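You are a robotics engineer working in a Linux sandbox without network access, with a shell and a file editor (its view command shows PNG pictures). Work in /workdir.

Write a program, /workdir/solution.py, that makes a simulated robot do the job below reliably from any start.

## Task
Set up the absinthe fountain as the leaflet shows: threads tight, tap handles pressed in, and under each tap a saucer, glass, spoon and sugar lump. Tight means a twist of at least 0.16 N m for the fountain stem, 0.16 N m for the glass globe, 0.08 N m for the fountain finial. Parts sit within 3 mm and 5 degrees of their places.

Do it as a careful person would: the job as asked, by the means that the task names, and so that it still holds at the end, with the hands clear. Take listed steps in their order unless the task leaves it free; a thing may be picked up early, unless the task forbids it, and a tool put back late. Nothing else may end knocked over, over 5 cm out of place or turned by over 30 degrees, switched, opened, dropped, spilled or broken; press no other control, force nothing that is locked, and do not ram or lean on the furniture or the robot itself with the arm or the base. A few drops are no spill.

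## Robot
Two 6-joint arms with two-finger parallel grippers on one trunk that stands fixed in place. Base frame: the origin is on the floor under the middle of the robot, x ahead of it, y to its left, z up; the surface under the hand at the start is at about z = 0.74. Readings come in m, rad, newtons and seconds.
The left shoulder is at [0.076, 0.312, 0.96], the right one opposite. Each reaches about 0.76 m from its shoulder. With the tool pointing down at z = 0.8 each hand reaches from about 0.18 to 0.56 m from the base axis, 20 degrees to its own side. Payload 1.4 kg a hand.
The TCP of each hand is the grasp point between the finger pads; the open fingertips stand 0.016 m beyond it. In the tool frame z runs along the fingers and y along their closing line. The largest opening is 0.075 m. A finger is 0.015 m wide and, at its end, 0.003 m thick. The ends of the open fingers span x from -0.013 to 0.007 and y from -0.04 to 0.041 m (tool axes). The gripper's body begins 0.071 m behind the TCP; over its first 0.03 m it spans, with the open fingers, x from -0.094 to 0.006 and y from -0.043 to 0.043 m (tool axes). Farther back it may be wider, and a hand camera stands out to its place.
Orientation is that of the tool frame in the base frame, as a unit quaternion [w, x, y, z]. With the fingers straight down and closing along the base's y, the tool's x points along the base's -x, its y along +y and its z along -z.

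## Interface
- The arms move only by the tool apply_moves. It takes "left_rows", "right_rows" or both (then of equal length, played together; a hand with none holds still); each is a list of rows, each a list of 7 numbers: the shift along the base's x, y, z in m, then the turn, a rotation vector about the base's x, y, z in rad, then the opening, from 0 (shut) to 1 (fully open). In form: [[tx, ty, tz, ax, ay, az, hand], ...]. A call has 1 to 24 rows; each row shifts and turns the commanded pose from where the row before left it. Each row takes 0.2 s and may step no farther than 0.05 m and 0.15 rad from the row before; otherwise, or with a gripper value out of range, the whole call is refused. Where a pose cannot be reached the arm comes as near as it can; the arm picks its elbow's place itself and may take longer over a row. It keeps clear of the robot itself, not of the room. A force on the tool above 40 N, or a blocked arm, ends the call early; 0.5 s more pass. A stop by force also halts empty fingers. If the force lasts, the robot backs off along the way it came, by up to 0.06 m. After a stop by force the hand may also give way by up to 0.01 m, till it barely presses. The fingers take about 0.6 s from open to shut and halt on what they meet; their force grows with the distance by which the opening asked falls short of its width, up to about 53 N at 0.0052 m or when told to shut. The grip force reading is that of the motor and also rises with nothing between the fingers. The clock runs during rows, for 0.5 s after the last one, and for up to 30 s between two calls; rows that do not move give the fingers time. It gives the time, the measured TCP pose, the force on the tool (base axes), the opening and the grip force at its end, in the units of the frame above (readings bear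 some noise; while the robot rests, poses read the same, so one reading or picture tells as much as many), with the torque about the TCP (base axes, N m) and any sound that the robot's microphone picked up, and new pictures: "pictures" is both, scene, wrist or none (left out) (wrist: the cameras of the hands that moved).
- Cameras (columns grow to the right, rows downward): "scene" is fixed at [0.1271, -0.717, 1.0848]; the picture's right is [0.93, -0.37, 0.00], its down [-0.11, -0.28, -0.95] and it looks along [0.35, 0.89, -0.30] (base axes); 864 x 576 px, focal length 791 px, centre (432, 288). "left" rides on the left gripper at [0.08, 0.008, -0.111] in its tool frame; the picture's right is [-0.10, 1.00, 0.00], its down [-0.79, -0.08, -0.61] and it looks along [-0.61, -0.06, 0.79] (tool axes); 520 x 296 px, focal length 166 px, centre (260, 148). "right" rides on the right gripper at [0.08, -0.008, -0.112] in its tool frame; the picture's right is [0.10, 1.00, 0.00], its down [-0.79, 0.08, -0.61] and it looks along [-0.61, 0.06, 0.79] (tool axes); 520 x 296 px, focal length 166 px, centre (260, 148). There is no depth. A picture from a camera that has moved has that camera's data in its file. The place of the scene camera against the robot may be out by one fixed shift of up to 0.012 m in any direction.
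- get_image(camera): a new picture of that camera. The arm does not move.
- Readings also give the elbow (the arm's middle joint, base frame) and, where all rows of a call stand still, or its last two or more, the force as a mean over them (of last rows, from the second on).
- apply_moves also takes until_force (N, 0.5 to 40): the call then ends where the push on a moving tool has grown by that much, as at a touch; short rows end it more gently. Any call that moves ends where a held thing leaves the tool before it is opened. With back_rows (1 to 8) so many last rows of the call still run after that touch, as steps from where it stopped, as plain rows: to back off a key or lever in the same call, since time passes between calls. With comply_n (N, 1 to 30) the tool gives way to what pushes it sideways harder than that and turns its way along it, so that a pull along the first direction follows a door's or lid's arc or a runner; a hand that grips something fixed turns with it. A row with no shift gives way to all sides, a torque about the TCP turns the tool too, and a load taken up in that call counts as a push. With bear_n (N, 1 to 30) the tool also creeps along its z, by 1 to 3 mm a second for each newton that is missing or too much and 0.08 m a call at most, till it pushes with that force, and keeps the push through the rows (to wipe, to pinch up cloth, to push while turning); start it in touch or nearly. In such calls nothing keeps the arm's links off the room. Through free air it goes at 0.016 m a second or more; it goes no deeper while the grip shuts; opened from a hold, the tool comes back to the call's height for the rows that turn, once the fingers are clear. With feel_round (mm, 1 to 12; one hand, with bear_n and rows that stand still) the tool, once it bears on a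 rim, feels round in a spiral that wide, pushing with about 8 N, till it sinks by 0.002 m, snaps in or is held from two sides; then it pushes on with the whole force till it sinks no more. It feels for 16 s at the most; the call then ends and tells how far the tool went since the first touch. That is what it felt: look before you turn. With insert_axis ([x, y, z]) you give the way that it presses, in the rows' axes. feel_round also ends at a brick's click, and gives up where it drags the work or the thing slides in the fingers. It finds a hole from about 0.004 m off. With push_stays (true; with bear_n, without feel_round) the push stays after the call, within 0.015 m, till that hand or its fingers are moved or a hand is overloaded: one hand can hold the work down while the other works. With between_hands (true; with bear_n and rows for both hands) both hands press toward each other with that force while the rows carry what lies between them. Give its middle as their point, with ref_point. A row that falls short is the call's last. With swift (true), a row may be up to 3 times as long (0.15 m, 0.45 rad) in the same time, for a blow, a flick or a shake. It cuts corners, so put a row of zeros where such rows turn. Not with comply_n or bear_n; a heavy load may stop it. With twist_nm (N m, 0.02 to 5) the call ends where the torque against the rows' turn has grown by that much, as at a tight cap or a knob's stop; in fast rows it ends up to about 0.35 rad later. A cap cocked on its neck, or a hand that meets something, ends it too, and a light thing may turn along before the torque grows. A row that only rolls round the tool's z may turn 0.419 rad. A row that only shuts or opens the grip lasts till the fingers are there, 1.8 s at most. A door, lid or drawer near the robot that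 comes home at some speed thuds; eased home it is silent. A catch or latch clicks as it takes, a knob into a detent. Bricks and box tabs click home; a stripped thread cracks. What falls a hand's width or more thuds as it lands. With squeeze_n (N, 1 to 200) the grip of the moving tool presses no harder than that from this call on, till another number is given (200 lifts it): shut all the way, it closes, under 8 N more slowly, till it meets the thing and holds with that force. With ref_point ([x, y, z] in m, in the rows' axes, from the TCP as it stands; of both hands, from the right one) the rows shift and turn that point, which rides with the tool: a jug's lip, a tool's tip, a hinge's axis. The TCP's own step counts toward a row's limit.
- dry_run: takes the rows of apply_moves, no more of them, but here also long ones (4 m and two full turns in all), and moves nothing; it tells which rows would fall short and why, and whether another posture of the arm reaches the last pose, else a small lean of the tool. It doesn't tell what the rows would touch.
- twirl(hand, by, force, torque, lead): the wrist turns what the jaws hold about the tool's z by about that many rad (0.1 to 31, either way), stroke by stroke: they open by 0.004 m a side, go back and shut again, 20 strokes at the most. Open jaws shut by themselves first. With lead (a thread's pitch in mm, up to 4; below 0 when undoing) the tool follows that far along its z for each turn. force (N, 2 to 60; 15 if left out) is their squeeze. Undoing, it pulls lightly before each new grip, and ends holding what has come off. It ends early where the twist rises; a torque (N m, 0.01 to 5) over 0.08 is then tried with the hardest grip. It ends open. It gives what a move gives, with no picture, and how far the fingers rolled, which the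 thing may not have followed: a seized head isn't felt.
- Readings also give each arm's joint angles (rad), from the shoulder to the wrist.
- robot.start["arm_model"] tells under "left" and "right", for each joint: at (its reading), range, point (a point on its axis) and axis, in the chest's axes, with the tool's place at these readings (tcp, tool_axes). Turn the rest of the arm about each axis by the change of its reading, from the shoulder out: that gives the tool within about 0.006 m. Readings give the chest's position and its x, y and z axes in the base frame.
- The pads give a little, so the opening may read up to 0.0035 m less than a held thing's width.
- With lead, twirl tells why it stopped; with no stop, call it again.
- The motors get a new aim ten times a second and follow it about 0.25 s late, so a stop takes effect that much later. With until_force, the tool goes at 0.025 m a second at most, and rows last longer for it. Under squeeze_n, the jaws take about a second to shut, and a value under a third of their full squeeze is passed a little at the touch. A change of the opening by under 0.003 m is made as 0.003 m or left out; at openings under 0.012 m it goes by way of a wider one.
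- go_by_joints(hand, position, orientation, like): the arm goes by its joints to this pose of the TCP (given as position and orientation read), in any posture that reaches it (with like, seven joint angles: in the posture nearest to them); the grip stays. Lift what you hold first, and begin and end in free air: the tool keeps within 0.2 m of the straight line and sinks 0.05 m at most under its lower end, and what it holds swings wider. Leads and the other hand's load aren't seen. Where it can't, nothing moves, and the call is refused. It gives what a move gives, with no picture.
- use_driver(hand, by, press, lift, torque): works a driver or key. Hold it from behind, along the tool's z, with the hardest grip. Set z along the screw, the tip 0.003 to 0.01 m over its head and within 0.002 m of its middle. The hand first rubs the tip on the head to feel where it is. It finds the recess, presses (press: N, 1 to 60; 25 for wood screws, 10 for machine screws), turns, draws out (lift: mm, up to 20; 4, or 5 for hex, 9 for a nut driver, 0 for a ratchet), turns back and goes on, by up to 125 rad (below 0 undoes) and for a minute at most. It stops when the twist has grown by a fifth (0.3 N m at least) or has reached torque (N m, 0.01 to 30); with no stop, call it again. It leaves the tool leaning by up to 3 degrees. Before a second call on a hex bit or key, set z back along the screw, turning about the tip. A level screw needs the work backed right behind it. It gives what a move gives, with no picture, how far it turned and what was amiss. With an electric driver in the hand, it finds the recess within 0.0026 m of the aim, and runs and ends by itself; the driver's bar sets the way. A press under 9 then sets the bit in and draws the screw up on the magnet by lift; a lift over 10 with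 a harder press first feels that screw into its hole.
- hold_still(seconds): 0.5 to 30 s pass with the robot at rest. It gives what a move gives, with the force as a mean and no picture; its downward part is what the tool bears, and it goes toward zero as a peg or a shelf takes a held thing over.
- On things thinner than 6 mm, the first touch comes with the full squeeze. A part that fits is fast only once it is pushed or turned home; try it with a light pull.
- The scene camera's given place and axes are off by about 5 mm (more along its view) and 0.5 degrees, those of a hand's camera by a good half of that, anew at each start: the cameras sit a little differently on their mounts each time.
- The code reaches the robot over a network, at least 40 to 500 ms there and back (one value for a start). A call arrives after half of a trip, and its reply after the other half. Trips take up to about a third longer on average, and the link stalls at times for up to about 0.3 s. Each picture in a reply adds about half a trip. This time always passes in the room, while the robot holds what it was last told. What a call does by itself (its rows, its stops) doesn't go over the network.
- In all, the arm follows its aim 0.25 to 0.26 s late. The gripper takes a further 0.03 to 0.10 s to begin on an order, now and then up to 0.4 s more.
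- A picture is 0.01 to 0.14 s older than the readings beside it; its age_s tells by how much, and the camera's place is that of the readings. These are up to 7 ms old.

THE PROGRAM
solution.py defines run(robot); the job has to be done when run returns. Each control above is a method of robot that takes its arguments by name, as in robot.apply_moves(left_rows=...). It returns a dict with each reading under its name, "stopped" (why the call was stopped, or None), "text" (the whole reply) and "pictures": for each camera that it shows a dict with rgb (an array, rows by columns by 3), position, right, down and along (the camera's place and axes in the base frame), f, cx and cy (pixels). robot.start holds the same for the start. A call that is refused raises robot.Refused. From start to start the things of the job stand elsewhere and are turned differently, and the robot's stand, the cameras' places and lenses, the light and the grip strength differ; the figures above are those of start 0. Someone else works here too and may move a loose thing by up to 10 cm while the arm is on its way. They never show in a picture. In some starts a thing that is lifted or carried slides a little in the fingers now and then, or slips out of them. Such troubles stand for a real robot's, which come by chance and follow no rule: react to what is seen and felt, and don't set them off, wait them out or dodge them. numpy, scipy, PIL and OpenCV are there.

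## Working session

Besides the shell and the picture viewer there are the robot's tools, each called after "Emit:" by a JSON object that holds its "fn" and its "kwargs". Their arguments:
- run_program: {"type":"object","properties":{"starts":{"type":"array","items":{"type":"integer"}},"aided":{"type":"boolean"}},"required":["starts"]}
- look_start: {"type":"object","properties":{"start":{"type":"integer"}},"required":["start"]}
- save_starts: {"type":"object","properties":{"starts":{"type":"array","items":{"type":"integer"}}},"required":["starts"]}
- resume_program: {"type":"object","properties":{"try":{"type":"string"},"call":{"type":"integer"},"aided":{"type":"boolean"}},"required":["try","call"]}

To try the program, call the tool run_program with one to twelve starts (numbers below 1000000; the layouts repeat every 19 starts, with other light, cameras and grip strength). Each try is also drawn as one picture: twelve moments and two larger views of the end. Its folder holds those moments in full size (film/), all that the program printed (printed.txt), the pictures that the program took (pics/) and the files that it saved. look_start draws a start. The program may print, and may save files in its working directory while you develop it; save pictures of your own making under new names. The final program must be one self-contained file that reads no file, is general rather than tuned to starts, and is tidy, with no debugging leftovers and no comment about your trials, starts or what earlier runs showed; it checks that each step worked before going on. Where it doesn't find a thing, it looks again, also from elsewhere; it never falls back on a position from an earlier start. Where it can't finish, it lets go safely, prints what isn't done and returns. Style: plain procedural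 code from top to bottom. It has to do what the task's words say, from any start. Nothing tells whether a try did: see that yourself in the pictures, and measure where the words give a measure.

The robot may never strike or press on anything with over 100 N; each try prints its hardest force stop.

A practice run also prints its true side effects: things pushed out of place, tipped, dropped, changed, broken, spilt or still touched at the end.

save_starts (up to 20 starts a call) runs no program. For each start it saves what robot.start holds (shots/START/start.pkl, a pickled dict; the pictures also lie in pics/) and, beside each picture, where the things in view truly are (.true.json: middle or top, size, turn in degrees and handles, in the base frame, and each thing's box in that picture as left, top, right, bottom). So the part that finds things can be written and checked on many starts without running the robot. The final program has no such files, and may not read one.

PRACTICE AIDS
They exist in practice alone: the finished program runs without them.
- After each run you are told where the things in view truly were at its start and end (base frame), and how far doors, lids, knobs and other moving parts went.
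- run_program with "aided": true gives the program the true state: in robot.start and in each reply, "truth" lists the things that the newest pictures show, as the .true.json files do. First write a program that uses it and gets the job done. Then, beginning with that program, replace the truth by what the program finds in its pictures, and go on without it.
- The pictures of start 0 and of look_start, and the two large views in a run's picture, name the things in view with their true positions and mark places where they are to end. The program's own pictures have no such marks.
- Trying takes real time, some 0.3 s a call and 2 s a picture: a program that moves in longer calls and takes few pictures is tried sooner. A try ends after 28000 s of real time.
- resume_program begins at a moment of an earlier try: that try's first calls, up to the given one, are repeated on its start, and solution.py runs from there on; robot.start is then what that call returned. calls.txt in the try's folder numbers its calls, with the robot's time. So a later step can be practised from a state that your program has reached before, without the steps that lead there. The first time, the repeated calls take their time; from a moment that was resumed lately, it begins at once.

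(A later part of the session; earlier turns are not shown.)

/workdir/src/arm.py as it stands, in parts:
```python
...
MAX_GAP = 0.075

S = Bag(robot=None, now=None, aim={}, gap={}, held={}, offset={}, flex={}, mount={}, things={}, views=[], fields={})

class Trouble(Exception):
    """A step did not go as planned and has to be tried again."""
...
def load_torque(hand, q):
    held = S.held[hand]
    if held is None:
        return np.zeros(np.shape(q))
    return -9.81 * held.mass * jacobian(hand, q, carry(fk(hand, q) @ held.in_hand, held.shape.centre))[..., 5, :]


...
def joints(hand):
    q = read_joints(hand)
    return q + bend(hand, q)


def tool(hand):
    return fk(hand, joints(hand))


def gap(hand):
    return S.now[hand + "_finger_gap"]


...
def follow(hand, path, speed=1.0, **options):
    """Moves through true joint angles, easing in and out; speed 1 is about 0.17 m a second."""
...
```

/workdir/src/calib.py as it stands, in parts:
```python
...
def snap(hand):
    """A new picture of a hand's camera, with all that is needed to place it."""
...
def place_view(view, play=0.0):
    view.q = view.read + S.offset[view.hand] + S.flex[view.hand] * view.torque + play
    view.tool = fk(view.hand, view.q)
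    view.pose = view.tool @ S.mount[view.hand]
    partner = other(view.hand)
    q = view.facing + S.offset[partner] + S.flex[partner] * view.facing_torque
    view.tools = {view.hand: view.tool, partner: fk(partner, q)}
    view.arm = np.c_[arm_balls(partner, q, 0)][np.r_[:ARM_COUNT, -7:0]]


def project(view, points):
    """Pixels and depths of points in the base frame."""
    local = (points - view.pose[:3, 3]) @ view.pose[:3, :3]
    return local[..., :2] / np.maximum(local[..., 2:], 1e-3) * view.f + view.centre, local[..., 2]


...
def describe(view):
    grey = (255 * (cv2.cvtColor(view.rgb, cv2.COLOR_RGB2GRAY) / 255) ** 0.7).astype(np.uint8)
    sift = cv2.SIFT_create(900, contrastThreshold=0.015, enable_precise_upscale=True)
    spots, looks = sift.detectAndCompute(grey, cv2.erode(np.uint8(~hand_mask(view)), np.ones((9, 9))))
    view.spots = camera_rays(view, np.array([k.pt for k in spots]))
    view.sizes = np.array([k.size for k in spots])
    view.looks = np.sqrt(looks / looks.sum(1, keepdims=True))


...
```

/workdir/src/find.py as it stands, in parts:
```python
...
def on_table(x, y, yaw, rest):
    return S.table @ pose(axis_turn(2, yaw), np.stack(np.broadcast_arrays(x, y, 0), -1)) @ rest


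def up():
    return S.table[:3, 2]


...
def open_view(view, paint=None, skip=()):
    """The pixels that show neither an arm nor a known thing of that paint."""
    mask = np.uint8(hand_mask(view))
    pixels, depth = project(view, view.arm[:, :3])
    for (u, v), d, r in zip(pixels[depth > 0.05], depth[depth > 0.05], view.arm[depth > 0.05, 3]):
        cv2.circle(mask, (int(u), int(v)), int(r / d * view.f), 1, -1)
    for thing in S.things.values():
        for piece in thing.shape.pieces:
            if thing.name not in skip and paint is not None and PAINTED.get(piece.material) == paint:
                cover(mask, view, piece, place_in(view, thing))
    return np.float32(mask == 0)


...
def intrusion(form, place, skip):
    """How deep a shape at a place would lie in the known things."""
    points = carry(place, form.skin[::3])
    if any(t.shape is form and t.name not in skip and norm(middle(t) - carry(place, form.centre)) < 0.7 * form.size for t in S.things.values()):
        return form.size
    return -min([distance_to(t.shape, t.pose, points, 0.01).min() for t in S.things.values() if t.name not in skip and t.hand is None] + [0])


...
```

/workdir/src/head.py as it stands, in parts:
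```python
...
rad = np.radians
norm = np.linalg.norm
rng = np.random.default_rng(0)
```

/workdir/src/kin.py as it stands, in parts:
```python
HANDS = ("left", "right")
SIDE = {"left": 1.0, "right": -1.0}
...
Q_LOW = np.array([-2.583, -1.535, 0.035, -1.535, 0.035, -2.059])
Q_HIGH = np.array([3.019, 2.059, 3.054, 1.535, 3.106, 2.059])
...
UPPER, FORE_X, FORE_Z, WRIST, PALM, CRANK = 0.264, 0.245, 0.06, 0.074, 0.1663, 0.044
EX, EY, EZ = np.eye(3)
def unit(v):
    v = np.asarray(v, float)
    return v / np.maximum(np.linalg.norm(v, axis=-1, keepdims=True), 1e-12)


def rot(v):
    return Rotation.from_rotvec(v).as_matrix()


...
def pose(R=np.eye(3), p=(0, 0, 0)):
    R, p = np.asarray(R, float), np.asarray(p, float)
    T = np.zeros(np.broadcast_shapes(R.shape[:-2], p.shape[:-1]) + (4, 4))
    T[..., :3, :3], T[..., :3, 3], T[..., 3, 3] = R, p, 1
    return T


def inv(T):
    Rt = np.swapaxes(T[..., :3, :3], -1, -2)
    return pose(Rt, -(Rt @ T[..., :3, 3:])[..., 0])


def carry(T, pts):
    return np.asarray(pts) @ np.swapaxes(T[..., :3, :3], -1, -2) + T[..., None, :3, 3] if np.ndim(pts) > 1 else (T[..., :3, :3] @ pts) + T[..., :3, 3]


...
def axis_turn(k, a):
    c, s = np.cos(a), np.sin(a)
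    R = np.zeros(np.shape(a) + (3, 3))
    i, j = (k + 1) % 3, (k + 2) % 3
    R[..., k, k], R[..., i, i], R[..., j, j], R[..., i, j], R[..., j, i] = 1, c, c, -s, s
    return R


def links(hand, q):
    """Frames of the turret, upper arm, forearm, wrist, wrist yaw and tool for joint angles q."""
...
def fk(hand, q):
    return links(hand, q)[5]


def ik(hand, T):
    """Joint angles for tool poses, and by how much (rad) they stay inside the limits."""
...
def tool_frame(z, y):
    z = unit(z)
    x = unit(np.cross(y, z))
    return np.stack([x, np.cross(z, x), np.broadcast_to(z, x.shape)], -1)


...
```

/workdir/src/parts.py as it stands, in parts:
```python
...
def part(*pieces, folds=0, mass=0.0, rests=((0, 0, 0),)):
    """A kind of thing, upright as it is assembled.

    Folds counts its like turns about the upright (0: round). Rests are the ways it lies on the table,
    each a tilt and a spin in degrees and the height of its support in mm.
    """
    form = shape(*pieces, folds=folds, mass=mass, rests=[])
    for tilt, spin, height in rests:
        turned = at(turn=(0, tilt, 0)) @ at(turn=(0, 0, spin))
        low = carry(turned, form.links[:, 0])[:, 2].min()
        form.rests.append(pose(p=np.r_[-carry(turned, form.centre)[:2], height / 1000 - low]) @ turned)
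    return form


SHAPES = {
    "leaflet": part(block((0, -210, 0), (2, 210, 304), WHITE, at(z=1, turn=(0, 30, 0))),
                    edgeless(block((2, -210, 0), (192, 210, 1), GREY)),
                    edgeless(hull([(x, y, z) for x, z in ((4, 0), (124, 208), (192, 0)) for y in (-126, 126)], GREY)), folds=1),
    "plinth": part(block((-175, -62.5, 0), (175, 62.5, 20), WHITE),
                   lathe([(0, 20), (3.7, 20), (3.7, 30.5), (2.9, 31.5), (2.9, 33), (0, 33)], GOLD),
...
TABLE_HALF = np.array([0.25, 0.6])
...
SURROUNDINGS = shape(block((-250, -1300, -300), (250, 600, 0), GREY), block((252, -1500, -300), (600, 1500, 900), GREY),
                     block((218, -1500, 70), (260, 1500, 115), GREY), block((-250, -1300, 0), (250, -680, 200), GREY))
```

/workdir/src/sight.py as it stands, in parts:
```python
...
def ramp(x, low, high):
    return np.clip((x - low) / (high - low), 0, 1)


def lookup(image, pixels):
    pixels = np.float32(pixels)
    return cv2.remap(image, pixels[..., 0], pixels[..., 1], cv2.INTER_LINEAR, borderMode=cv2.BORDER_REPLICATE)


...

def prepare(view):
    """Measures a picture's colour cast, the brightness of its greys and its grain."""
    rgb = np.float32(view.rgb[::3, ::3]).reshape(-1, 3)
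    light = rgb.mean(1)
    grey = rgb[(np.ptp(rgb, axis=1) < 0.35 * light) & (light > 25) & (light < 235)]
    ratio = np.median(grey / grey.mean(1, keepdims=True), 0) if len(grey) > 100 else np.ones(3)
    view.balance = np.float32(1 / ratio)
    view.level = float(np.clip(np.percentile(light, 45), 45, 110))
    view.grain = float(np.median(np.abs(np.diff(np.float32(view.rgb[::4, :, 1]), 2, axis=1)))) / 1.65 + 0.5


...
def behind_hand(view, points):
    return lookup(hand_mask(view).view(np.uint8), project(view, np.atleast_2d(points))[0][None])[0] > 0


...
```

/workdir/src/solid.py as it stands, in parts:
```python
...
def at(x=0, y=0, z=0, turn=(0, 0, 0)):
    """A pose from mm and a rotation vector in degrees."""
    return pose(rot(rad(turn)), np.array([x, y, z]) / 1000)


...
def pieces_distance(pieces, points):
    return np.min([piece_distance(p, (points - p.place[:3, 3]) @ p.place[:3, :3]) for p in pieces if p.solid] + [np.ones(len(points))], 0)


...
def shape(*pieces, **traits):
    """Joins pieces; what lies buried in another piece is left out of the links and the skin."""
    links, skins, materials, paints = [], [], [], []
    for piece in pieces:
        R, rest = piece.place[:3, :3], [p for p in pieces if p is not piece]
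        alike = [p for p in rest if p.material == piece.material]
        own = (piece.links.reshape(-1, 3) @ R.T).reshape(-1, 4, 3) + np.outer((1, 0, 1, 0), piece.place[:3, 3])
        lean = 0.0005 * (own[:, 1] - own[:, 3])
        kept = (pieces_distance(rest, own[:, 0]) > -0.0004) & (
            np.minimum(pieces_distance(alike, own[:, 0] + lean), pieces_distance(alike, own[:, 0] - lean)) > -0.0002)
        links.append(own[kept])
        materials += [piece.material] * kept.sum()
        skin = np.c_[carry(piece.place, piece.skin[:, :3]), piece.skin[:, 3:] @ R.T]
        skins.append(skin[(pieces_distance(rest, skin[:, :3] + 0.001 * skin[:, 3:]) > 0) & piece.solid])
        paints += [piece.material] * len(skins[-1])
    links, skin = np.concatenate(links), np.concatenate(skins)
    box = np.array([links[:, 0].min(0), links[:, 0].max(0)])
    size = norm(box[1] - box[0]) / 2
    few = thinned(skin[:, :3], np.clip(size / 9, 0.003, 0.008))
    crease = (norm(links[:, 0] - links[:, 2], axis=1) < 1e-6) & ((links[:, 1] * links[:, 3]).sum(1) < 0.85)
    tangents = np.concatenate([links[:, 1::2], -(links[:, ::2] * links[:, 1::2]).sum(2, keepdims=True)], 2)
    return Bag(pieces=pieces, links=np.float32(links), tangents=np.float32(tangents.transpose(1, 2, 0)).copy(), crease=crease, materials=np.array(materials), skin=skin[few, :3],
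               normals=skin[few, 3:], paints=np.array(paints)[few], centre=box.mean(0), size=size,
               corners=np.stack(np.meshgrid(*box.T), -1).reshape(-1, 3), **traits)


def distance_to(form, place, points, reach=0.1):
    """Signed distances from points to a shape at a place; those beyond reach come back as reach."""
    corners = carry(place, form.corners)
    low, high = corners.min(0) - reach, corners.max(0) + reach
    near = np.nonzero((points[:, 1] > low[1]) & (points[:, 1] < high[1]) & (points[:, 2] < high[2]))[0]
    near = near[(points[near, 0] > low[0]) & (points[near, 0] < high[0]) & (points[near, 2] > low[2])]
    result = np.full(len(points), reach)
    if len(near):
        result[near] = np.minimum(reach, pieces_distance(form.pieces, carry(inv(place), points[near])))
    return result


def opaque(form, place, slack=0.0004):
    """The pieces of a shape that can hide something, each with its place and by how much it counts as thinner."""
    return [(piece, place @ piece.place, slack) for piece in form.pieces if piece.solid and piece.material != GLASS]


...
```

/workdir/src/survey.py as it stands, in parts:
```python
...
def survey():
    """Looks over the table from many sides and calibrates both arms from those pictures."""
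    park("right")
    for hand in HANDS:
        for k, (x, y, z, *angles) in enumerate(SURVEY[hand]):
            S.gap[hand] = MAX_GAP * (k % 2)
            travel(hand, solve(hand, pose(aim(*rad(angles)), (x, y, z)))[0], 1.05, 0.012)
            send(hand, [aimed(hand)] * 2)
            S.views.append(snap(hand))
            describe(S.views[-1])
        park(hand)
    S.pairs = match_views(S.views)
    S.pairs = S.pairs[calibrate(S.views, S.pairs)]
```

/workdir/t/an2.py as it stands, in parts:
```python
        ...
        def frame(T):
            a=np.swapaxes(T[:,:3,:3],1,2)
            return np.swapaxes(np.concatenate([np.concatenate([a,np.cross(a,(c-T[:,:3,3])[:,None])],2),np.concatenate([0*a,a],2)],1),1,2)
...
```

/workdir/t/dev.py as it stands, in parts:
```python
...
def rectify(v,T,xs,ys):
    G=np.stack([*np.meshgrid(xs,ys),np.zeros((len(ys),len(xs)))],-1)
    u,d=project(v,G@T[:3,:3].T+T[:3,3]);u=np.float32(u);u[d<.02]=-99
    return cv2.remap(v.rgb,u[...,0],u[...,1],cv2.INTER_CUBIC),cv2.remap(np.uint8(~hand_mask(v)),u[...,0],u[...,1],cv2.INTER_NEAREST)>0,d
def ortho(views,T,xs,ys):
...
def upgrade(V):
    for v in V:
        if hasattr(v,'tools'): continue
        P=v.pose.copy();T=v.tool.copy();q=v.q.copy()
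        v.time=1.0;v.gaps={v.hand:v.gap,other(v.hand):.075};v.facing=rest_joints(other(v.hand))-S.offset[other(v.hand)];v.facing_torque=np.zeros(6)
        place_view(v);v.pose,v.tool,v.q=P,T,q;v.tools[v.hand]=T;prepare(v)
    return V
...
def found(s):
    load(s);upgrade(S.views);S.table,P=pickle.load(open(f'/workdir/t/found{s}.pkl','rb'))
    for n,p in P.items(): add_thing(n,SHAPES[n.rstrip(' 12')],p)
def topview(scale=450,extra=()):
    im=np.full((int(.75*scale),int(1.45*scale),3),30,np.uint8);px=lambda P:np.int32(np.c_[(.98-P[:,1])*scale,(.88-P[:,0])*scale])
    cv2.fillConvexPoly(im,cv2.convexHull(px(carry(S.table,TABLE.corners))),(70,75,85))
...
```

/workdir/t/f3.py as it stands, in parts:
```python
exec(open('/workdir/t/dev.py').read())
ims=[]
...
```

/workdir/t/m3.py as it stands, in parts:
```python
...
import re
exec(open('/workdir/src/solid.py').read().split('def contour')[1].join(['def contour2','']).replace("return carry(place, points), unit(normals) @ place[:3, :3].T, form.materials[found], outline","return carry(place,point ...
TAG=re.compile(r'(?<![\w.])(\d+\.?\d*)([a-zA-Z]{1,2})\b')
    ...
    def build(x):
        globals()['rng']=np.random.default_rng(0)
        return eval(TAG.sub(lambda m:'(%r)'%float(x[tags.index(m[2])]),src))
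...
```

View /workdir/t/a.png

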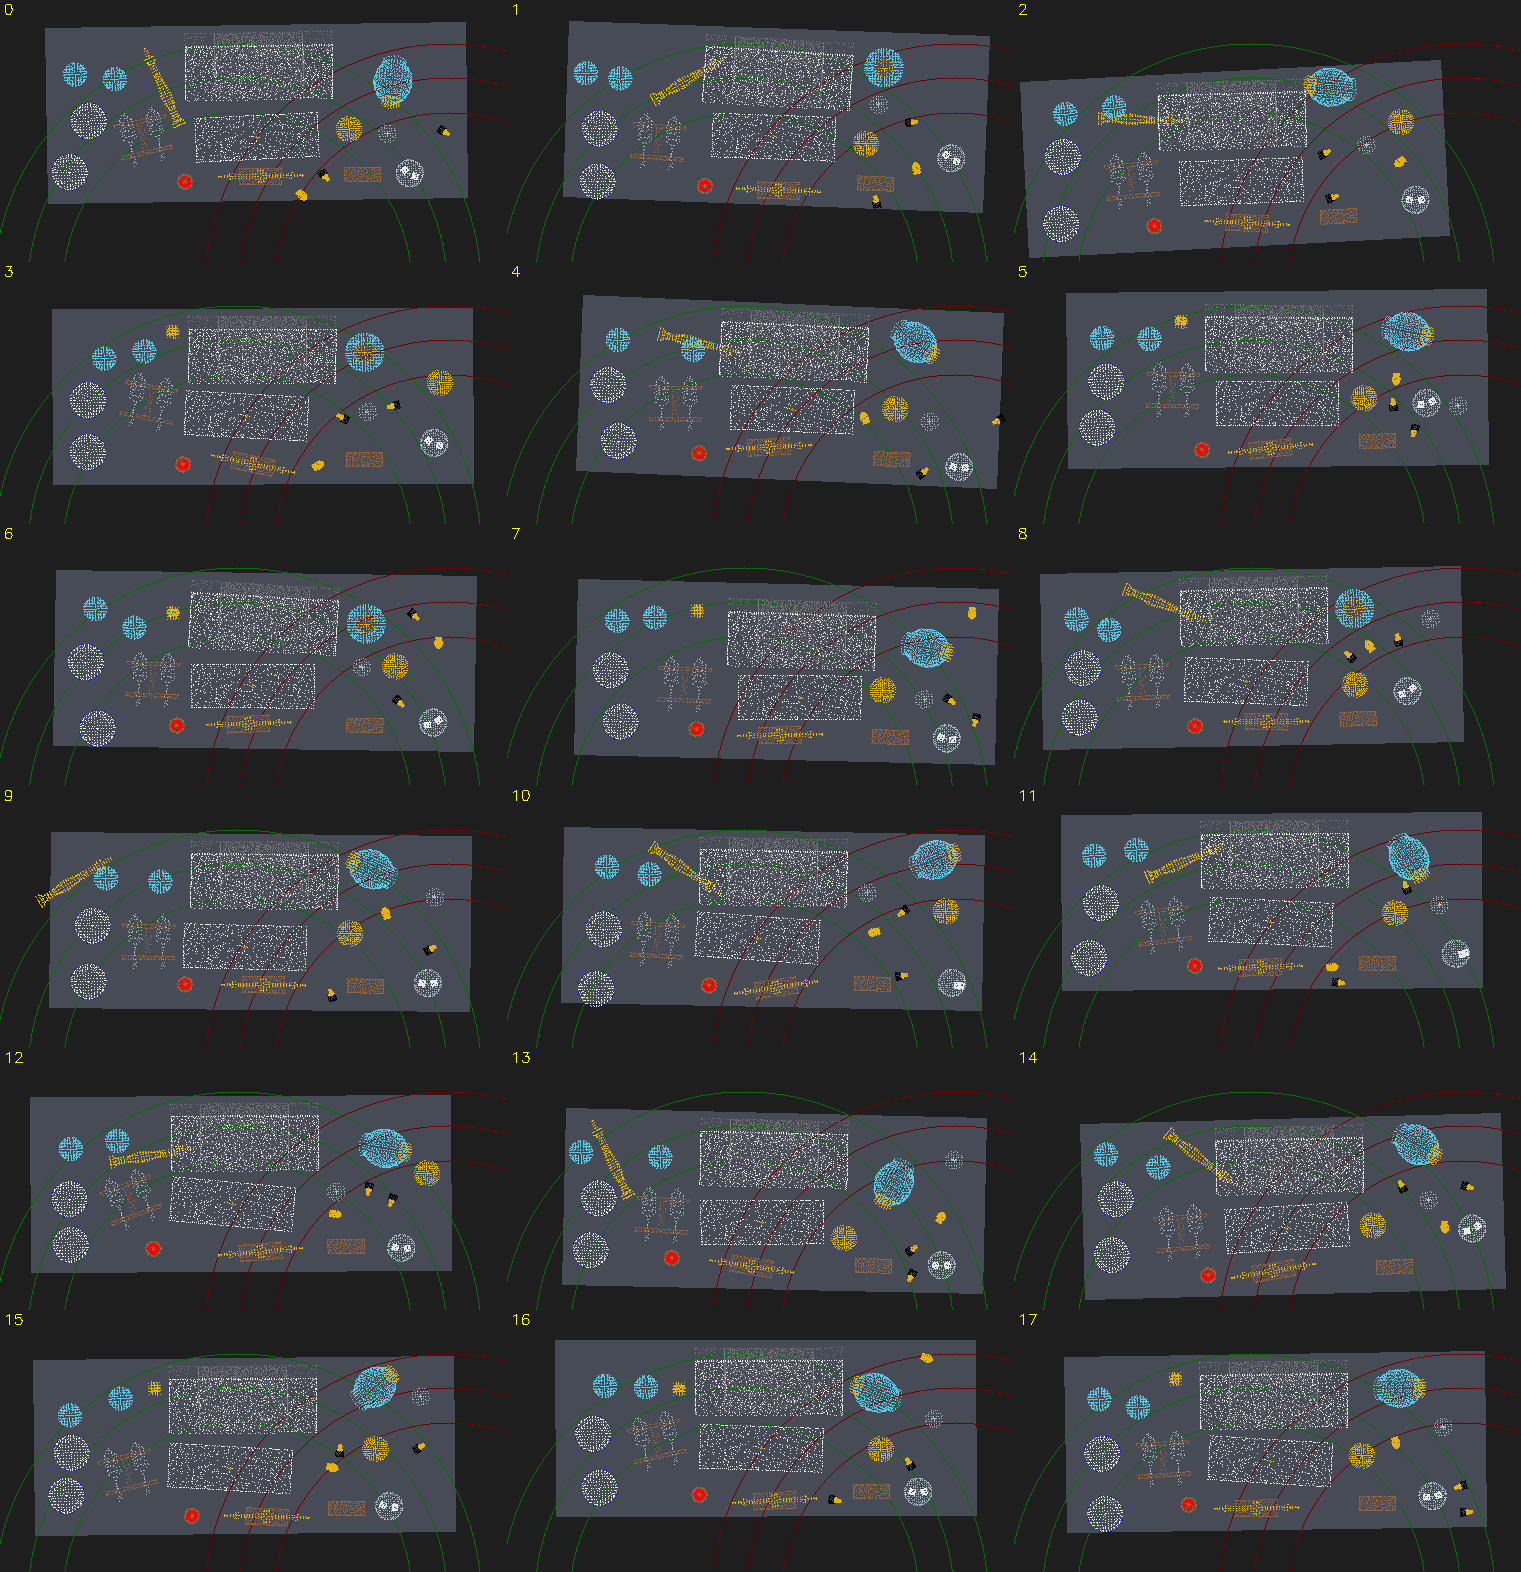

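```bash
cd /workdir
cat > src/plan.py <<'E'
FINGER_LAYERS = [(14.5, -9, 3), (10.5, -12, 4), (6, -16, 5), (0.5, -21, 6.5), (-6, -27, 8.5), (-14, -35, 11),
                 (-24, -44, 14), (-36, -58, 18), (-50, -90, 24), (-62, -94, 24)]
FINGER_BALLS = np.array([(x, thick / 2, z, thick / 2) for z, back, thick in FINGER_LAYERS
                         for x in np.linspace(6 - thick / 2, back + thick / 2, 5 if z > -45 else 7)]) / 1000
PALM_BALLS = np.array([(x, y, -82, 17) for x in (-9, -32, -56, -79) for y in (-32, -11, 11, 32)]
                      + [(-44, 0, z, 35) for z in (-110, -135, -160)] + [(-82, 0, -105, 19)]
                      + [(x, 0, -120, 10) for x in (-4, 10, 24, 38, 52, 66)]) / 1000
ARM_BALLS = [(1, [(0, 0, z, 0.045) for z in (0.08, 0.14, 0.2)] + [(0, 0, UPPER, 0.058)]),
             (2, [(x, 0, FORE_Z, 0.043) for x in (0.05, 0.1, 0.15, 0.2)] + [(FORE_X, 0, FORE_Z, 0.047)]),
             (3, [(0.035, 0, 0.02, 0.044), (WRIST, 0, 0.058, 0.047), (WRIST, 0, 0.005, 0.046)])]
ARM_COUNT = sum(len(balls) for _, balls in ARM_BALLS)
HAND_RADII = np.r_[FINGER_BALLS[:, 3], FINGER_BALLS[:, 3], PALM_BALLS[:, 3], 0.023]
RADII = np.r_[[ball[3] for _, balls in ARM_BALLS for ball in balls], HAND_RADII]
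JOINT_REACH = np.array([0.55, 0.6, 0.45, 0.28, 0.2, 0.13])


def hand_balls(hand, opening):
    """The middles of balls that fill the gripper and its camera, in the tool frame."""
    finger = FINGER_BALLS[:, :3] + np.multiply.outer(opening, EY / 2)[..., None, :]
    body = np.r_[PALM_BALLS[:, :3], [(0.088, 0.008 * SIDE[hand], -0.121)]]
    return np.concatenate([finger, finger * (1, -1, 1), np.broadcast_to(body, finger.shape[:-2] + body.shape)], -2)


def arm_balls(hand, q, opening):
    frames = links(hand, q)
    return np.concatenate([carry(frames[k], np.array(b)[:, :3]) for k, b in ARM_BALLS] + [carry(frames[5], hand_balls(hand, opening))], -2)


def other(hand):
    return HANDS[hand == "left"]


def world_pose(thing):
    return thing.pose if thing.hand is None else tool(thing.hand) @ thing.in_hand


def room_for(points, radii, skip=(), cap=0.03):
    """Least distance from each row of balls to the things in the room."""
    flat, sizes = points.reshape(-1, 3), np.broadcast_to(radii, points.shape[:-1]).ravel()
    least = np.full(len(flat), cap)
    low, high = flat.T - sizes - cap, flat.T + sizes + cap
    lowest, highest = low.min(1), high.max(1)
    for name, thing in S.things.items():
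        if name in skip:
            continue
        corners = carry(thing.pose, thing.shape.corners)
        a, b = corners.min(0), corners.max(0)
        if (a < highest).all() and (b > lowest).all():
            near = np.nonzero((low[2] < b[2]) & (high[1] > a[1]) & (low[1] < b[1]) & (high[0] > a[0]) & (low[0] < b[0]) & (high[2] > a[2]))[0]
            local = (flat[near] - thing.pose[:3, 3]) @ thing.pose[:3, :3]
            least[near] = np.minimum(least[near], pieces_distance(thing.shape.pieces, local) - sizes[near])
    return least.reshape(points.shape[:-1]).min(-1)


def room_between(points, radii, others):
    """Least distance from each row of balls to the balls of the other arm."""
    flat = points.reshape(-1, 3)
    least = np.full(len(flat), np.inf)
    near = np.nonzero(((flat > others.min(0) - 0.15) & (flat < others.max(0) + 0.15)).all(1))[0]
    for some in np.array_split(near, len(near) // 8000 + 1):
        square = (flat[some] ** 2).sum(1) + (others ** 2).sum(1)[:, None] - 2 * others @ flat[some].T
        least[some] = (np.sqrt(np.maximum(square, 0)) - RADII[:, None]).min(0)
    return (least.reshape(points.shape[:-1]) - radii).min(-1)


def clearance(hand, q, opening=None, skip=(), load=True, partner=True):
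    """Room left round an arm and what it holds, for each row of true joint angles."""
    q, held = np.atleast_2d(q), S.held[hand]
    points = arm_balls(hand, q, S.gap[hand] if opening is None else opening)
    skip = tuple(skip) + ((held.name,) if held else ())
    x, y, z = np.moveaxis(points[:, ARM_COUNT:], -1, 0)
    body = np.minimum(np.hypot(x - 0.06, y - 0.3 * SIDE[hand]) - 0.05, x - np.where(z < 0.87, 0.14, 0.09))
    result = np.minimum(room_for(points, RADII, skip), (body - HAND_RADII).min(1))
    cargo = carry(fk(hand, q) @ held.in_hand, held.shape.skin) if held and load else None
    if cargo is not None:
        result = np.minimum(result, np.minimum(room_for(cargo, 0.0, skip), cargo[..., 0].min(1) - 0.14))
    if partner:
        others = arm_balls(other(hand), joints(other(hand)), S.gap[other(hand)])
        result = np.minimum(result, room_between(points, RADII, others))
        if cargo is not None:
            result = np.minimum(result, room_between(cargo[:, ::3], 0.002, others))
    return result


def solve(hand, T):
    """True joint angles for true tool poses, with the room that the limits leave (below 0: out of reach)."""
    q, inside = ik(hand, T)
    stretch = np.where(inside < np.minimum(q - Q_LOW, Q_HIGH - q).min(-1), inside, 1.0)
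    read = q - S.offset[hand]
    return q, np.minimum(np.minimum(read - Q_LOW, Q_HIGH - read).min(-1) - 0.03, np.minimum(stretch, q[..., 2] - 0.36))


def between(a, b, step=0.012):
    return np.linspace(a, b, int(np.abs(b - a) @ JOINT_REACH / step) + 2)


def route(hand, goal, margin=0.02, skip=()):
    """A path of joint angles from where the arm is to the goal that keeps clear of everything known."""
    start = joints(hand)
    ends = fk(hand, np.array([start, goal]))[:, :3, 3]
    tight = np.minimum(clearance(hand, [start, goal], skip=skip) - 0.002, margin)

    def free(a, b):
        line = between(a, b)
        for q in (line[len(line) // 8::4], line):
            away = norm(fk(hand, q)[:, None, :3, 3] - ends, axis=-1) + 0.05 * np.abs(q[:, None] - [start, goal]).max(-1)
            if (clearance(hand, q, skip=skip) < np.minimum((tight + 0.15 * away).min(1), margin)).any():
                return False
        return True

    if free(start, goal):
        return np.array([goal])
    trees = [[(start, None)], [(goal, None)]]
    for turn in range(500):
        grown, facing = trees[turn % 2], trees[1 - turn % 2]
        seed = grown[rng.integers(len(grown))][0] if turn % 4 < 2 or turn < 12 else (start + goal) / 2
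        T = fk(hand, seed)
        scatter = rng.choice([0.3, 1.0, 2.0])
        shift = rng.normal(size=3) * 0.03 * scatter + rng.uniform(0, 0.1) * EZ - rng.uniform(0, 0.08) * T[:3, 2]
        q, inside = solve(hand, pose(rot(rng.normal(size=3) * 0.15 * scatter) @ T[:3, :3], T[:3, 3] + shift))
        if inside < 0 or clearance(hand, q, skip=skip)[0] < min(tight.min() + 0.003, margin):
            continue
        nearest = min(grown, key=lambda node: np.abs(node[0] - q) @ JOINT_REACH)
        if not free(nearest[0], q):
            continue
        grown.append((q, nearest))
        for link in sorted(facing, key=lambda node: np.abs(node[0] - q) @ JOINT_REACH)[:2]:
            if free(q, link[0]):
                halves = [[], []]
                for half, node in zip(halves, (grown[-1], link) if turn % 2 == 0 else (link, grown[-1])):
                    while node:
                        half.append(node[0])
                        node = node[1]
                path = halves[0][::-1] + halves[1]
                for i in range(len(path) - 2, 0, -1):
                    if free(path[i - 1], path[i + 1]):
                        del path[i]
                return np.array(path[1:])
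    raise Trouble(f"no clear way for the {hand} arm")


def travel(hand, goal, speed=1.0, margin=0.02, skip=()):
    """Moves by a clear route to true joint angles."""
    stopped = follow(hand, route(hand, goal, margin, skip), speed)
    if stopped and norm(tool(hand)[:3, 3] - fk(hand, goal)[:3, 3]) > 0.02:
        raise Trouble(f"the {hand} arm was held up: {stopped}")


def shifted(T, shifts):
    return pose(T[:3, :3], T[:3, 3] + shifts)


def way_out(hand, T, opening, loaded=False, skip=()):
    """The best short straight way by which the tool, or what it holds, gets clear from a tight place.

    It gives the shifts along that way and a cost, or None.
    """
    back = -T[:3, 2]
    ways = [unit(back + k * up()) * length for k in (0, 0.5, 1.5, 50) for length in (0.03, 0.055)]
    ways += [unit(back + k * T[:3, 0]) * 0.04 for k in (-0.7, 0.7)]
    if loaded:
        ways = ways[2:8] + [length * (axis_turn(2, a) @ unit((1, 0, rise))) for a in np.arange(12) * np.pi / 6
                            for rise, length in ((0.08, 0.06), (0.3, 0.1), (1, 0.06))]
    share = np.array([0.06, 0.15, 0.3, 0.45, 0.6, 0.8, 1])
    shifts = np.array(ways)[:, None] * share[:, None] + loaded * 0.002 * up()
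    first = clearance(hand, solve(hand, T)[0], opening, skip, partner=False)[0]
    q, reach = solve(hand, shifted(T, shifts))
    for some in np.split(np.arange(len(ways)), [6] if loaded else []):
        some = some[reach[some].min(1) > 0]
        if len(some):
            room = clearance(hand, q[some].reshape(-1, 6), opening, skip, partner=False).reshape(len(some), -1)
            cost = 60 * (0.02 - np.minimum(room[:, -1], 0.02)) + 100 * (0.008 - np.minimum(room, 0.008)).mean(1) + 3 * norm(shifts[some, -1], axis=1)
            cost[(room.min(1) < min(first - 0.001, 0.002)) | (room[:, -1] < 0.006)] = np.inf
            if cost.min() < (1.0 if loaded and some[0] < 6 else np.inf):
                return Bag(shifts=shifts[some[cost.argmin()]], cost=cost.min())
    return None


def add_thing(name, form, place):
    S.things[name] = Bag(name=name, kind=name.rstrip(" 12"), shape=form, pose=place, hand=None, in_hand=None, grip=None, since=0.0,
                         mass=getattr(form, "mass", 0.0), done=False)
    return S.things[name]


def hand_mask(view):
    """Where the hand hides the room in its own camera's picture."""
    mask = np.zeros(view.rgb.shape[:2], np.uint8)
    pixels, depth = project(view, carry(view.tool, hand_balls(view.hand, view.gap)[:-7]))
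    for (u, v), d, r in zip(pixels, depth, HAND_RADII):
        cv2.circle(mask, (int(u), int(v)), int((r + 0.002) / d * view.f * 1.1), 1, -1)
    return mask
E
python3 - <<'E'
s=open('src/calib.py').read()
s=s.replace("np.c_[arm_balls(partner, q, 0)]","np.c_[arm_balls(partner, q, 0), RADII]").replace("cv2.erode(np.uint8(~hand_mask(view)), np.ones((9, 9)))","cv2.erode(1 - view.mask, np.ones((9, 9)))")
s=s.replace("    prepare(view)\n","    prepare(view)\n    S.views.append(view)\n")
open('src/calib.py','w').write(s)
s=open('src/sight.py').read()
s=s.replace("lookup(hand_mask(view).view(np.uint8),","lookup(view.mask,").replace("    view.balance = np.float32(1 / ratio)\n","    view.mask, view.balance = hand_mask(view), np.float32(1 / ratio)\n")
open('src/sight.py','w').write(s)
s=open('src/find.py').read()
s=s.replace("mask = np.uint8(hand_mask(view))","mask = view.mask.copy()")
s=s.replace("    return -min([distance_to(t.shape, t.pose, points, 0.01).min() for t in S.things.values() if t.name not in skip and t.hand is None] + [0])","    return max(-room_for(points, 0.0, skip), 0)")
open('src/find.py','w').write(s)
s=open('src/solid.py').read()
a=s.index("def distance_to(");b=s.index("def opaque(")
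s=s[:a]+s[b:]
s=s.replace("    box = np.array([links[:, 0].min(0), links[:, 0].max(0)])\n","    box = np.array([f(np.r_[links[:, 0], skin[:, :3]], 0) for f in (np.min, np.max)])\n")
open('src/solid.py','w').write(s)
s=open('src/survey.py').read()
s=s.replace("            S.views.append(snap(hand))\n            describe(S.views[-1])","            describe(snap(hand))")
open('src/survey.py','w').write(s)
s=open('t/dev.py').read()
s=s.replace("if hasattr(v,'tools'): continue","if hasattr(v,'tools'): v.mask=hand_mask(v);continue").replace("np.uint8(~hand_mask(v))","1-hand_mask(v)")
s=s.replace("    for n,p in P.items(): add_thing(n,SHAPES[n.rstrip(' 12')],p)\n","    for n,p in P.items(): add_thing(n,SHAPES[n.rstrip(' 12')],p)\n    add_thing('room',SURROUNDINGS,S.table)\n")
open('t/dev.py','w').write(s)
E
cat > src/grip.py <<'E'
def across(low, high, width, cost=0.0):
    """A hold across a round part's axis, between two heights."""
    return (0, 0, low), (0, 0, high), EY, width, cost


HOLDS = {
    "stem": [across(34, 46, 18.2, 0.3), across(80, 100, 30.4), across(105, 150, 22, 0.5), across(155, 183, 17), across(204, 206, 28.8)],
    "bar": [((0, 0, 10), (0, 0, 12), (np.sin(a), np.cos(a), 0), 35.6, 0.0) for a in rad([-35, -20, 0, 20, 35])]
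           + [((28, 0, 9.2), (45, 0, 9.2), (0, np.cos(a), np.sin(a)), 9.8, 0.8) for a in rad([-45, -25, 0, 25, 45])],
    "washer": [across(1.5, 1.5, 31.8)],
    "globe": [across(1, 4, 50), across(134, 138, 65.6, 0.4), ((0, 31, 133), (0, 31, 135), (0, 0.98, -0.18), 3.6, 0.3)],
    "handle": [((0, 0, 24), (0, 0, 29), EX, 21.6, 0.0), ((0, 0, 26), (0, 0, 29), EY, 5.4, 0.0)],
    "guard": [across(106, 109, 13.4), across(60, 90, 5.8, 0.3)],
    "lid": [across(33, 34, 4.4)],
    "finial": [across(16, 19, 21.6)],
    "saucer": [((0, 44, 13.1), (0, 46, 14.5), (0, -0.575, 0.818), 3.0, 0.0)],
    "glass": [across(48, 52, 41.2), across(14, 19, 12, 0.3), across(84, 100, 59, 0.8)],
    "spoon": [((-62, 0, 1), (-50, 0, 1), EY, 10.2, 0.0), ((-22, 0, 1), (-14, 0, 1), EY, 42, 0.3)],
    "sugar": [((0, 0, 9), (0, 0, 11), EY, 15.6, 0.0)],
}
PAD = np.array([(x, 0, z) for z in np.arange(16, -30, -2) for x in np.linspace(6, -9 - 0.7 * (16 - z), 9)]) / 1000


def grips_of(form, kind, count=2400):
    """Many ways to hold a kind of thing: tool poses in its frame, with widths, openings and costs."""
    if kind not in S.grips:
        choice = rng.integers(len(HOLDS[kind]), size=count)
        low, high, closing, width, cost = (np.array(column, float)[choice] for column in zip(*HOLDS[kind]))
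        contact, closing = (low + rng.uniform(size=(count, 1)) * (high - low)) / 1000, unit(closing) * rng.choice([-1, 1], (count, 1))
        R = tool_frame(np.cross(closing, rng.normal(size=(count, 3))), closing)
        depth = rng.choice([0.013, 0.012, 0.01, 0.008, 0.005, 0.001, -0.003], count)
        frames = pose(R, contact - R[..., 0] * (0.25 * depth - 0.005)[:, None] - R[..., 2] * depth[:, None])
        width, spare = width / 1000, rng.choice([0.005, 0.007, 0.011], count)

        def room(points):
            return pieces_distance(form.pieces, carry(frames, points).reshape(-1, 3)).reshape(count, -1)

        pads = np.concatenate([PAD + np.outer(side * width / 2, EY)[:, None] for side in (-1, 1)], 1)
        bite = room(pads).min(1)
        width, opening = width - 2 * bite, np.minimum(width - 2 * bite + 2 * spare, MAX_GAP)
        free = np.minimum((room(hand_balls("left", opening)) - HAND_RADII).min(1),
                          (room(hand_balls("left", width)) - HAND_RADII)[:, 2 * len(FINGER_BALLS):].min(1))
        kept = (np.abs(bite) < (0.003 if kind in ("stem", "glass") else 0.0012)) & (free > 0.003)
        cost = cost + 1.2 * ramp(depth, 0.007, 0.014) ** 2 + 0.3 * ramp(depth, 0.002, -0.004) + 0.8 * ramp(free, 0.009, 0.003)
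        S.grips[kind] = Bag(frames=frames[kept], contact=contact[kept], width=width[kept], opening=opening[kept], cost=cost[kept])
    return S.grips[kind]


def like_places(form, place, count=24):
    """The places at which a thing looks the same as at this one."""
    count = form.folds or count
    return place @ pose(axis_turn(2, np.arange(count) * 2 * np.pi / count))


def strain(thing, places, contact, closing):
    """The cost of the turning load that a thing's weight puts on a grip."""
    moment = 9.81 * thing.mass * np.cross(thing.shape.weight_at - contact, places[..., 2, :3])
    return 5 * np.abs((moment * closing).sum(-1)) + 2 * norm(moment, axis=-1)


def posture_cost(q, reach):
    return 1.5 * ramp(reach, 0.25, 0) ** 2 + 0.15 * (q[..., 4] - np.pi / 2) ** 2 + 0.08 * q[..., 5] ** 2


def hold_costs(hand, thing, places, allowed=None, most=1200, skip=()):
    """For each grip of a thing, the least cost of holding it so at one of some like places, and which place that is."""
    grips = grips_of(thing.shape, thing.kind)
    allowed = np.arange(len(grips.cost)) if allowed is None else allowed
    q, reach = solve(hand, places[:, None] @ grips.frames[allowed])
    p, g = np.nonzero(reach > 0)
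    costs = np.full((len(places), len(grips.cost)), np.inf)
    q, reach, g = q[p, g], reach[p, g], allowed[g]
    lowest = carry(inv(S.table) @ places[p] @ grips.frames[g], hand_balls(hand, grips.opening[g])[:, CORNER_BALLS])[..., 2]
    cost = grips.cost[g] / 2 + posture_cost(q, reach) + strain(thing, places[p], grips.contact[g], grips.frames[g, :3, 1])
    kept = np.nonzero((lowest - HAND_RADII[CORNER_BALLS]).min(1) > 0.001)[0]
    kept = kept[np.argsort(cost[kept] + rng.exponential(1.0, len(kept)))[:most]]
    if len(kept):
        room = clearance(hand, q[kept], grips.opening[g[kept]], (thing.name, *skip), load=False, partner=False)
        costs[p[kept], g[kept]] = np.where(room > 0.001, cost[kept] + 1.5 * ramp(room, 0.008, 0.001) ** 2, np.inf)
    return costs.min(0), places[costs.argmin(0)]


CORNER_BALLS = [0, 4, 47, 53, 54, 58, 101, 107, -1]


def passage(hand, thing, place, frame, opening, width, entry=None, skip=()):
    """How the empty hand gets to a thing at a place, and how the thing gets away from there; or None.

    With an entry, the thing goes straight up by that height.
    """
    T, kept = place @ frame, (thing.pose, thing.in_hand, S.held[hand])
    thing.pose, S.held[hand] = place, None
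    empty = way_out(hand, T, opening)
    thing.in_hand, S.held[hand] = inv(frame), thing
    loaded = None
    if empty and entry is None:
        loaded = way_out(hand, T, width, True)
    elif empty:
        shifts = np.outer(np.linspace(0, entry, int(entry / 0.008) + 2)[1:], up())
        q, reach = solve(hand, shifted(T, shifts))
        room = min(clearance(hand, q, width, load=False, partner=False).min(), clearance(hand, q, width, ("room", *skip), partner=False).min())
        loaded = Bag(shifts=shifts, cost=posture_cost(q[-1], reach[-1]) / 2) if reach.min() > 0 and room > 0.001 else None
    thing.pose, thing.in_hand, S.held[hand] = kept
    return Bag(place=place, empty=empty.shifts, loaded=loaded.shifts, cost=empty.cost + loaded.cost) if loaded else None


def best_move(hand, thing, source, target, goal, tries=12):
    """The best grip that works both at the source and at the target, which are given as hold costs."""
    grips, total, best = grips_of(thing.shape, thing.kind), source[0] + target[0], None
    for _ in range(tries):
        k = total.argmin()
        if total[k] >= (best.cost - 1.2 if best else np.inf):
            break
        hold = grips.frames[k], grips.opening[k], grips.width[k]
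        start = passage(hand, thing, source[1][k], *hold)
        end = start and passage(hand, thing, target[1][k], *hold, goal.entry, goal.skip)
        if end and (not best or total[k] + start.cost + end.cost < best.cost):
            best = Bag(hand=hand, frame=hold[0], opening=hold[1], width=hold[2], contact=grips.contact[k], start=start, end=end, goal=goal,
                       cost=total[k] + start.cost + end.cost)
        total = total + 0.5 * (norm(source[1][:, :3] @ grips.frames - source[1][k, :3] @ hold[0], axis=(1, 2)) < 0.25)
        total[k] = np.inf
    return best


def free_spots(thing, count=400):
    """Places on the table and the plinth where a thing could be put down."""
    form, plinth = thing.shape, S.things["plinth"]
    rests = np.array([pose(p=-carry(rest, form.links[:, 0])[:, 2].min() * EZ) @ rest for rest in form.rests])
    x, y = (rng.uniform(-1, 1, (count, 2)) * TABLE_HALF).T
    places = on_table(x, y, rng.uniform(-np.pi, np.pi, count), rests[rng.integers(len(rests), size=count)])
    points = carry(places, form.skin[::2])
    local = carry(inv(S.table), points)
    feet = local[..., 2] < 0.004
    on_top = ((np.abs(local[..., :2]) < TABLE_HALF - 0.025).all(-1) | ~feet).all(1)
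    u, v, _ = np.moveaxis(np.abs(carry(inv(plinth.pose), points)), -1, 0)
    in_recess = ((np.hypot(u - 0.1175, v) < 0.033) | ~feet).all(1)
    room = room_for(points, 0.0, (thing.name, "room"))
    return places[on_top & (room > 0.02) & (local[..., 0].max(1) < TABLE_HALF[0] - 0.05)]


def plan_move(thing, goal):
    """The next move that brings a thing to its goal, directly or by way of a free spot on the table."""
    here = like_places(thing.shape, thing.pose)
    sources = {hand: hold_costs(hand, thing, here) for hand in HANDS}
    targets = {hand: hold_costs(hand, thing, goal.places, skip=goal.skip[:0]) for hand in goal.hands}
    moves = [best_move(hand, thing, sources[hand], targets[hand], goal) for hand in goal.hands]
    best = min(filter(None, moves), key=lambda move: move.cost, default=None)
    if best and best.cost < 6:
        return best
    best_cost = best.cost - 2.5 if best else np.inf
    first = {hand: np.argsort(cost + rng.exponential(0.5, len(cost)))[:min(60, np.isfinite(cost).sum())] for hand, (cost, _) in sources.items()}
    last = {hand: np.argsort(cost + rng.exponential(0.5, len(cost)))[:min(60, np.isfinite(cost).sum())] for hand, (cost, _) in targets.items()}
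    stops = []
    for spot in free_spots(thing, 1500)[:150]:
        there = like_places(thing.shape, spot, 16)
        onward = [(hand, hold_costs(hand, thing, there, last[hand], 30)) for hand in goal.hands]
        taker, taken = min(onward, key=lambda item: (item[1][0] + targets[item[0]][0]).min())
        rest = (taken[0] + targets[taker][0]).min()
        for hand in HANDS:
            if len(first[hand]) and rest < np.inf:
                brought = hold_costs(hand, thing, there, first[hand], 30)
                stops.append(((brought[0] + sources[hand][0]).min() + rest, hand, brought, taker, taken, there))
    for cost, hand, brought, taker, taken, there in sorted(stops, key=lambda stop: stop[0])[:12]:
        if cost * 0.6 + 1.5 < best_cost:
            move = best_move(hand, thing, sources[hand], brought, Bag(places=there, entry=0.03, skip=(), final=False), 5)
            follower = move and best_move(taker, thing, taken, targets[taker], goal, 5)
            if follower and 0.6 * (move.cost + follower.cost) < best_cost:
                best, best_cost = move, 0.6 * (move.cost + follower.cost)
                best.follower = follower  # dev
    return best
E
python3 - <<'E'
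s=open('/workdir/src/parts.py').read()
s=s.replace("    for tilt, spin, height in rests:","    form.weight_at = form.skin.mean(0)\n    for tilt, spin, height in rests:")
open('/workdir/src/parts.py','w').write(s)
s=open('/workdir/src/arm.py').read()
s=s.replace("fields={})","fields={}, grips={})").replace("held.shape.centre","held.shape.weight_at")
open('/workdir/src/arm.py','w').write(s)
E
echo "head kin solid parts arm calib sight plan find grip survey" > src/ORDER
cat > t/g1.py <<'E'
exec(open('/workdir/t/dev.py').read())
STEPS=[('stem',(0,0,20,0),.03,('plinth',)),('bar',(0,0,230,0),.045,('stem',)),('washer',(0,0,252,0),.02,('stem','bar')),('globe',(0,0,251.4,0),.025,('stem','washer','bar')),
('handle 1',(86,0,238.7,0),.025,('bar',)),('handle 2',(-86,0,238.7,0),.025,('bar',)),('guard',(0,0,277,0),.125,('globe',)),('lid',(0,0,383.8,0),.025,('globe',)),('finial',(0,0,411.8,0),.02,('lid',)),
('saucer 1',(117.5,0,17,0),.02,('plinth',)),('saucer 2',(-117.5,0,17,0),.02,('plinth',)),('glass 1',(117.5,0,21.3,0),.03,('saucer 1',)),('glass 2',(-117.5,0,21.3,0),.03,('saucer 2',)),
('spoon 1',(117.5,0,145.8,90),.02,('glass 1',)),('spoon 2',(-117.5,0,145.8,90),.02,('glass 2',)),('sugar 1',(117.5,0,148.8,0),.015,('spoon 1',)),('sugar 2',(-117.5,0,148.8,0),.015,('spoon 2',))]
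def desc(m,w):
    T=w.place@m.frame;return 'p%3.0f'%np.degrees(np.arcsin(-T[2,2]))
if __name__=='__main__':
  for s in eval(sys.argv[1]):
    found(s);P=S.things['plinth'].pose
    if P[1,0]>0: P=P@at(turn=(0,0,180))
    print('start',s)
    for n,(x,y,z,a),entry,skip in STEPS:
        t=S.things[n];G=P@at(x,y,z,(0,0,a));t0=time.time()
        if len(sys.argv)<3 or t.kind in sys.argv[2:]:
            m=plan_move(t,Bag(places=like_places(t.shape,G),entry=entry,skip=skip,hands=['left'],final=True))
            out='NONE'
            if m:
                out=' => '.join('%s c%.1f at%s %s-%s'%(k.hand[0],k.cost,(k.contact*1000).round().astype(int),desc(k,k.start),desc(k,k.end)) for k in [m]+([m.follower] if hasattr(m,'follower') else []))
            print('  %-9s %4.1fs %s'%(n,time.time()-t0,out),len(S.grips[t.kind].cost));sys.stdout.flush()
        t.pose=G
E
python3 t/g1.py [0]
```

```text
start 0
  stem       1.4s l c0.7 at[ 0  0 96] p 57-p 57 => l c0.7 at[ 0  0 93] p 63-p 24 1119
  bar        1.7s l c1.3 at[ 0  0 11] p 60-p 60 1008
  washer     0.8s l c0.9 at[0 0 2] p 57-p 57 2400
  globe      2.5s r c4.7 at[  0   0 136] p  5-p 29 => l c2.5 at[  0   0 136] p 18-p 48 528
  handle 1   0.6s l c4.8 at[ 0  0 28] p 85-p-10 1488
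  handle 2   0.3s r c4.9 at[ 0  0 25] p 86-p 87 => l c2.8 at[ 0  0 24] p 79-p -4 1488
  guard      4.2s NONE 1517
  lid        0.5s NONE 17
  finial     0.7s l c1.0 at[ 0  0 19] p 88-p -1 2400
  saucer 1   0.7s NONE 335
  saucer 2   0.3s l c4.0 at[ 0 45 14] p 35-p 36 335
  glass 1    1.5s NONE 904
  glass 2    0.4s l c1.9 at[ 0  0 86] p 21-p 21 904
  spoon 1    0.8s l c1.1 at[-57   0   1] p 51-p 51 1744
  spoon 2    0.1s l c1.2 at[-57   0   1] p 51-p 51 1744
  sugar 1    1.0s NONE 2400
  sugar 2    2.8s NONE 2400
```

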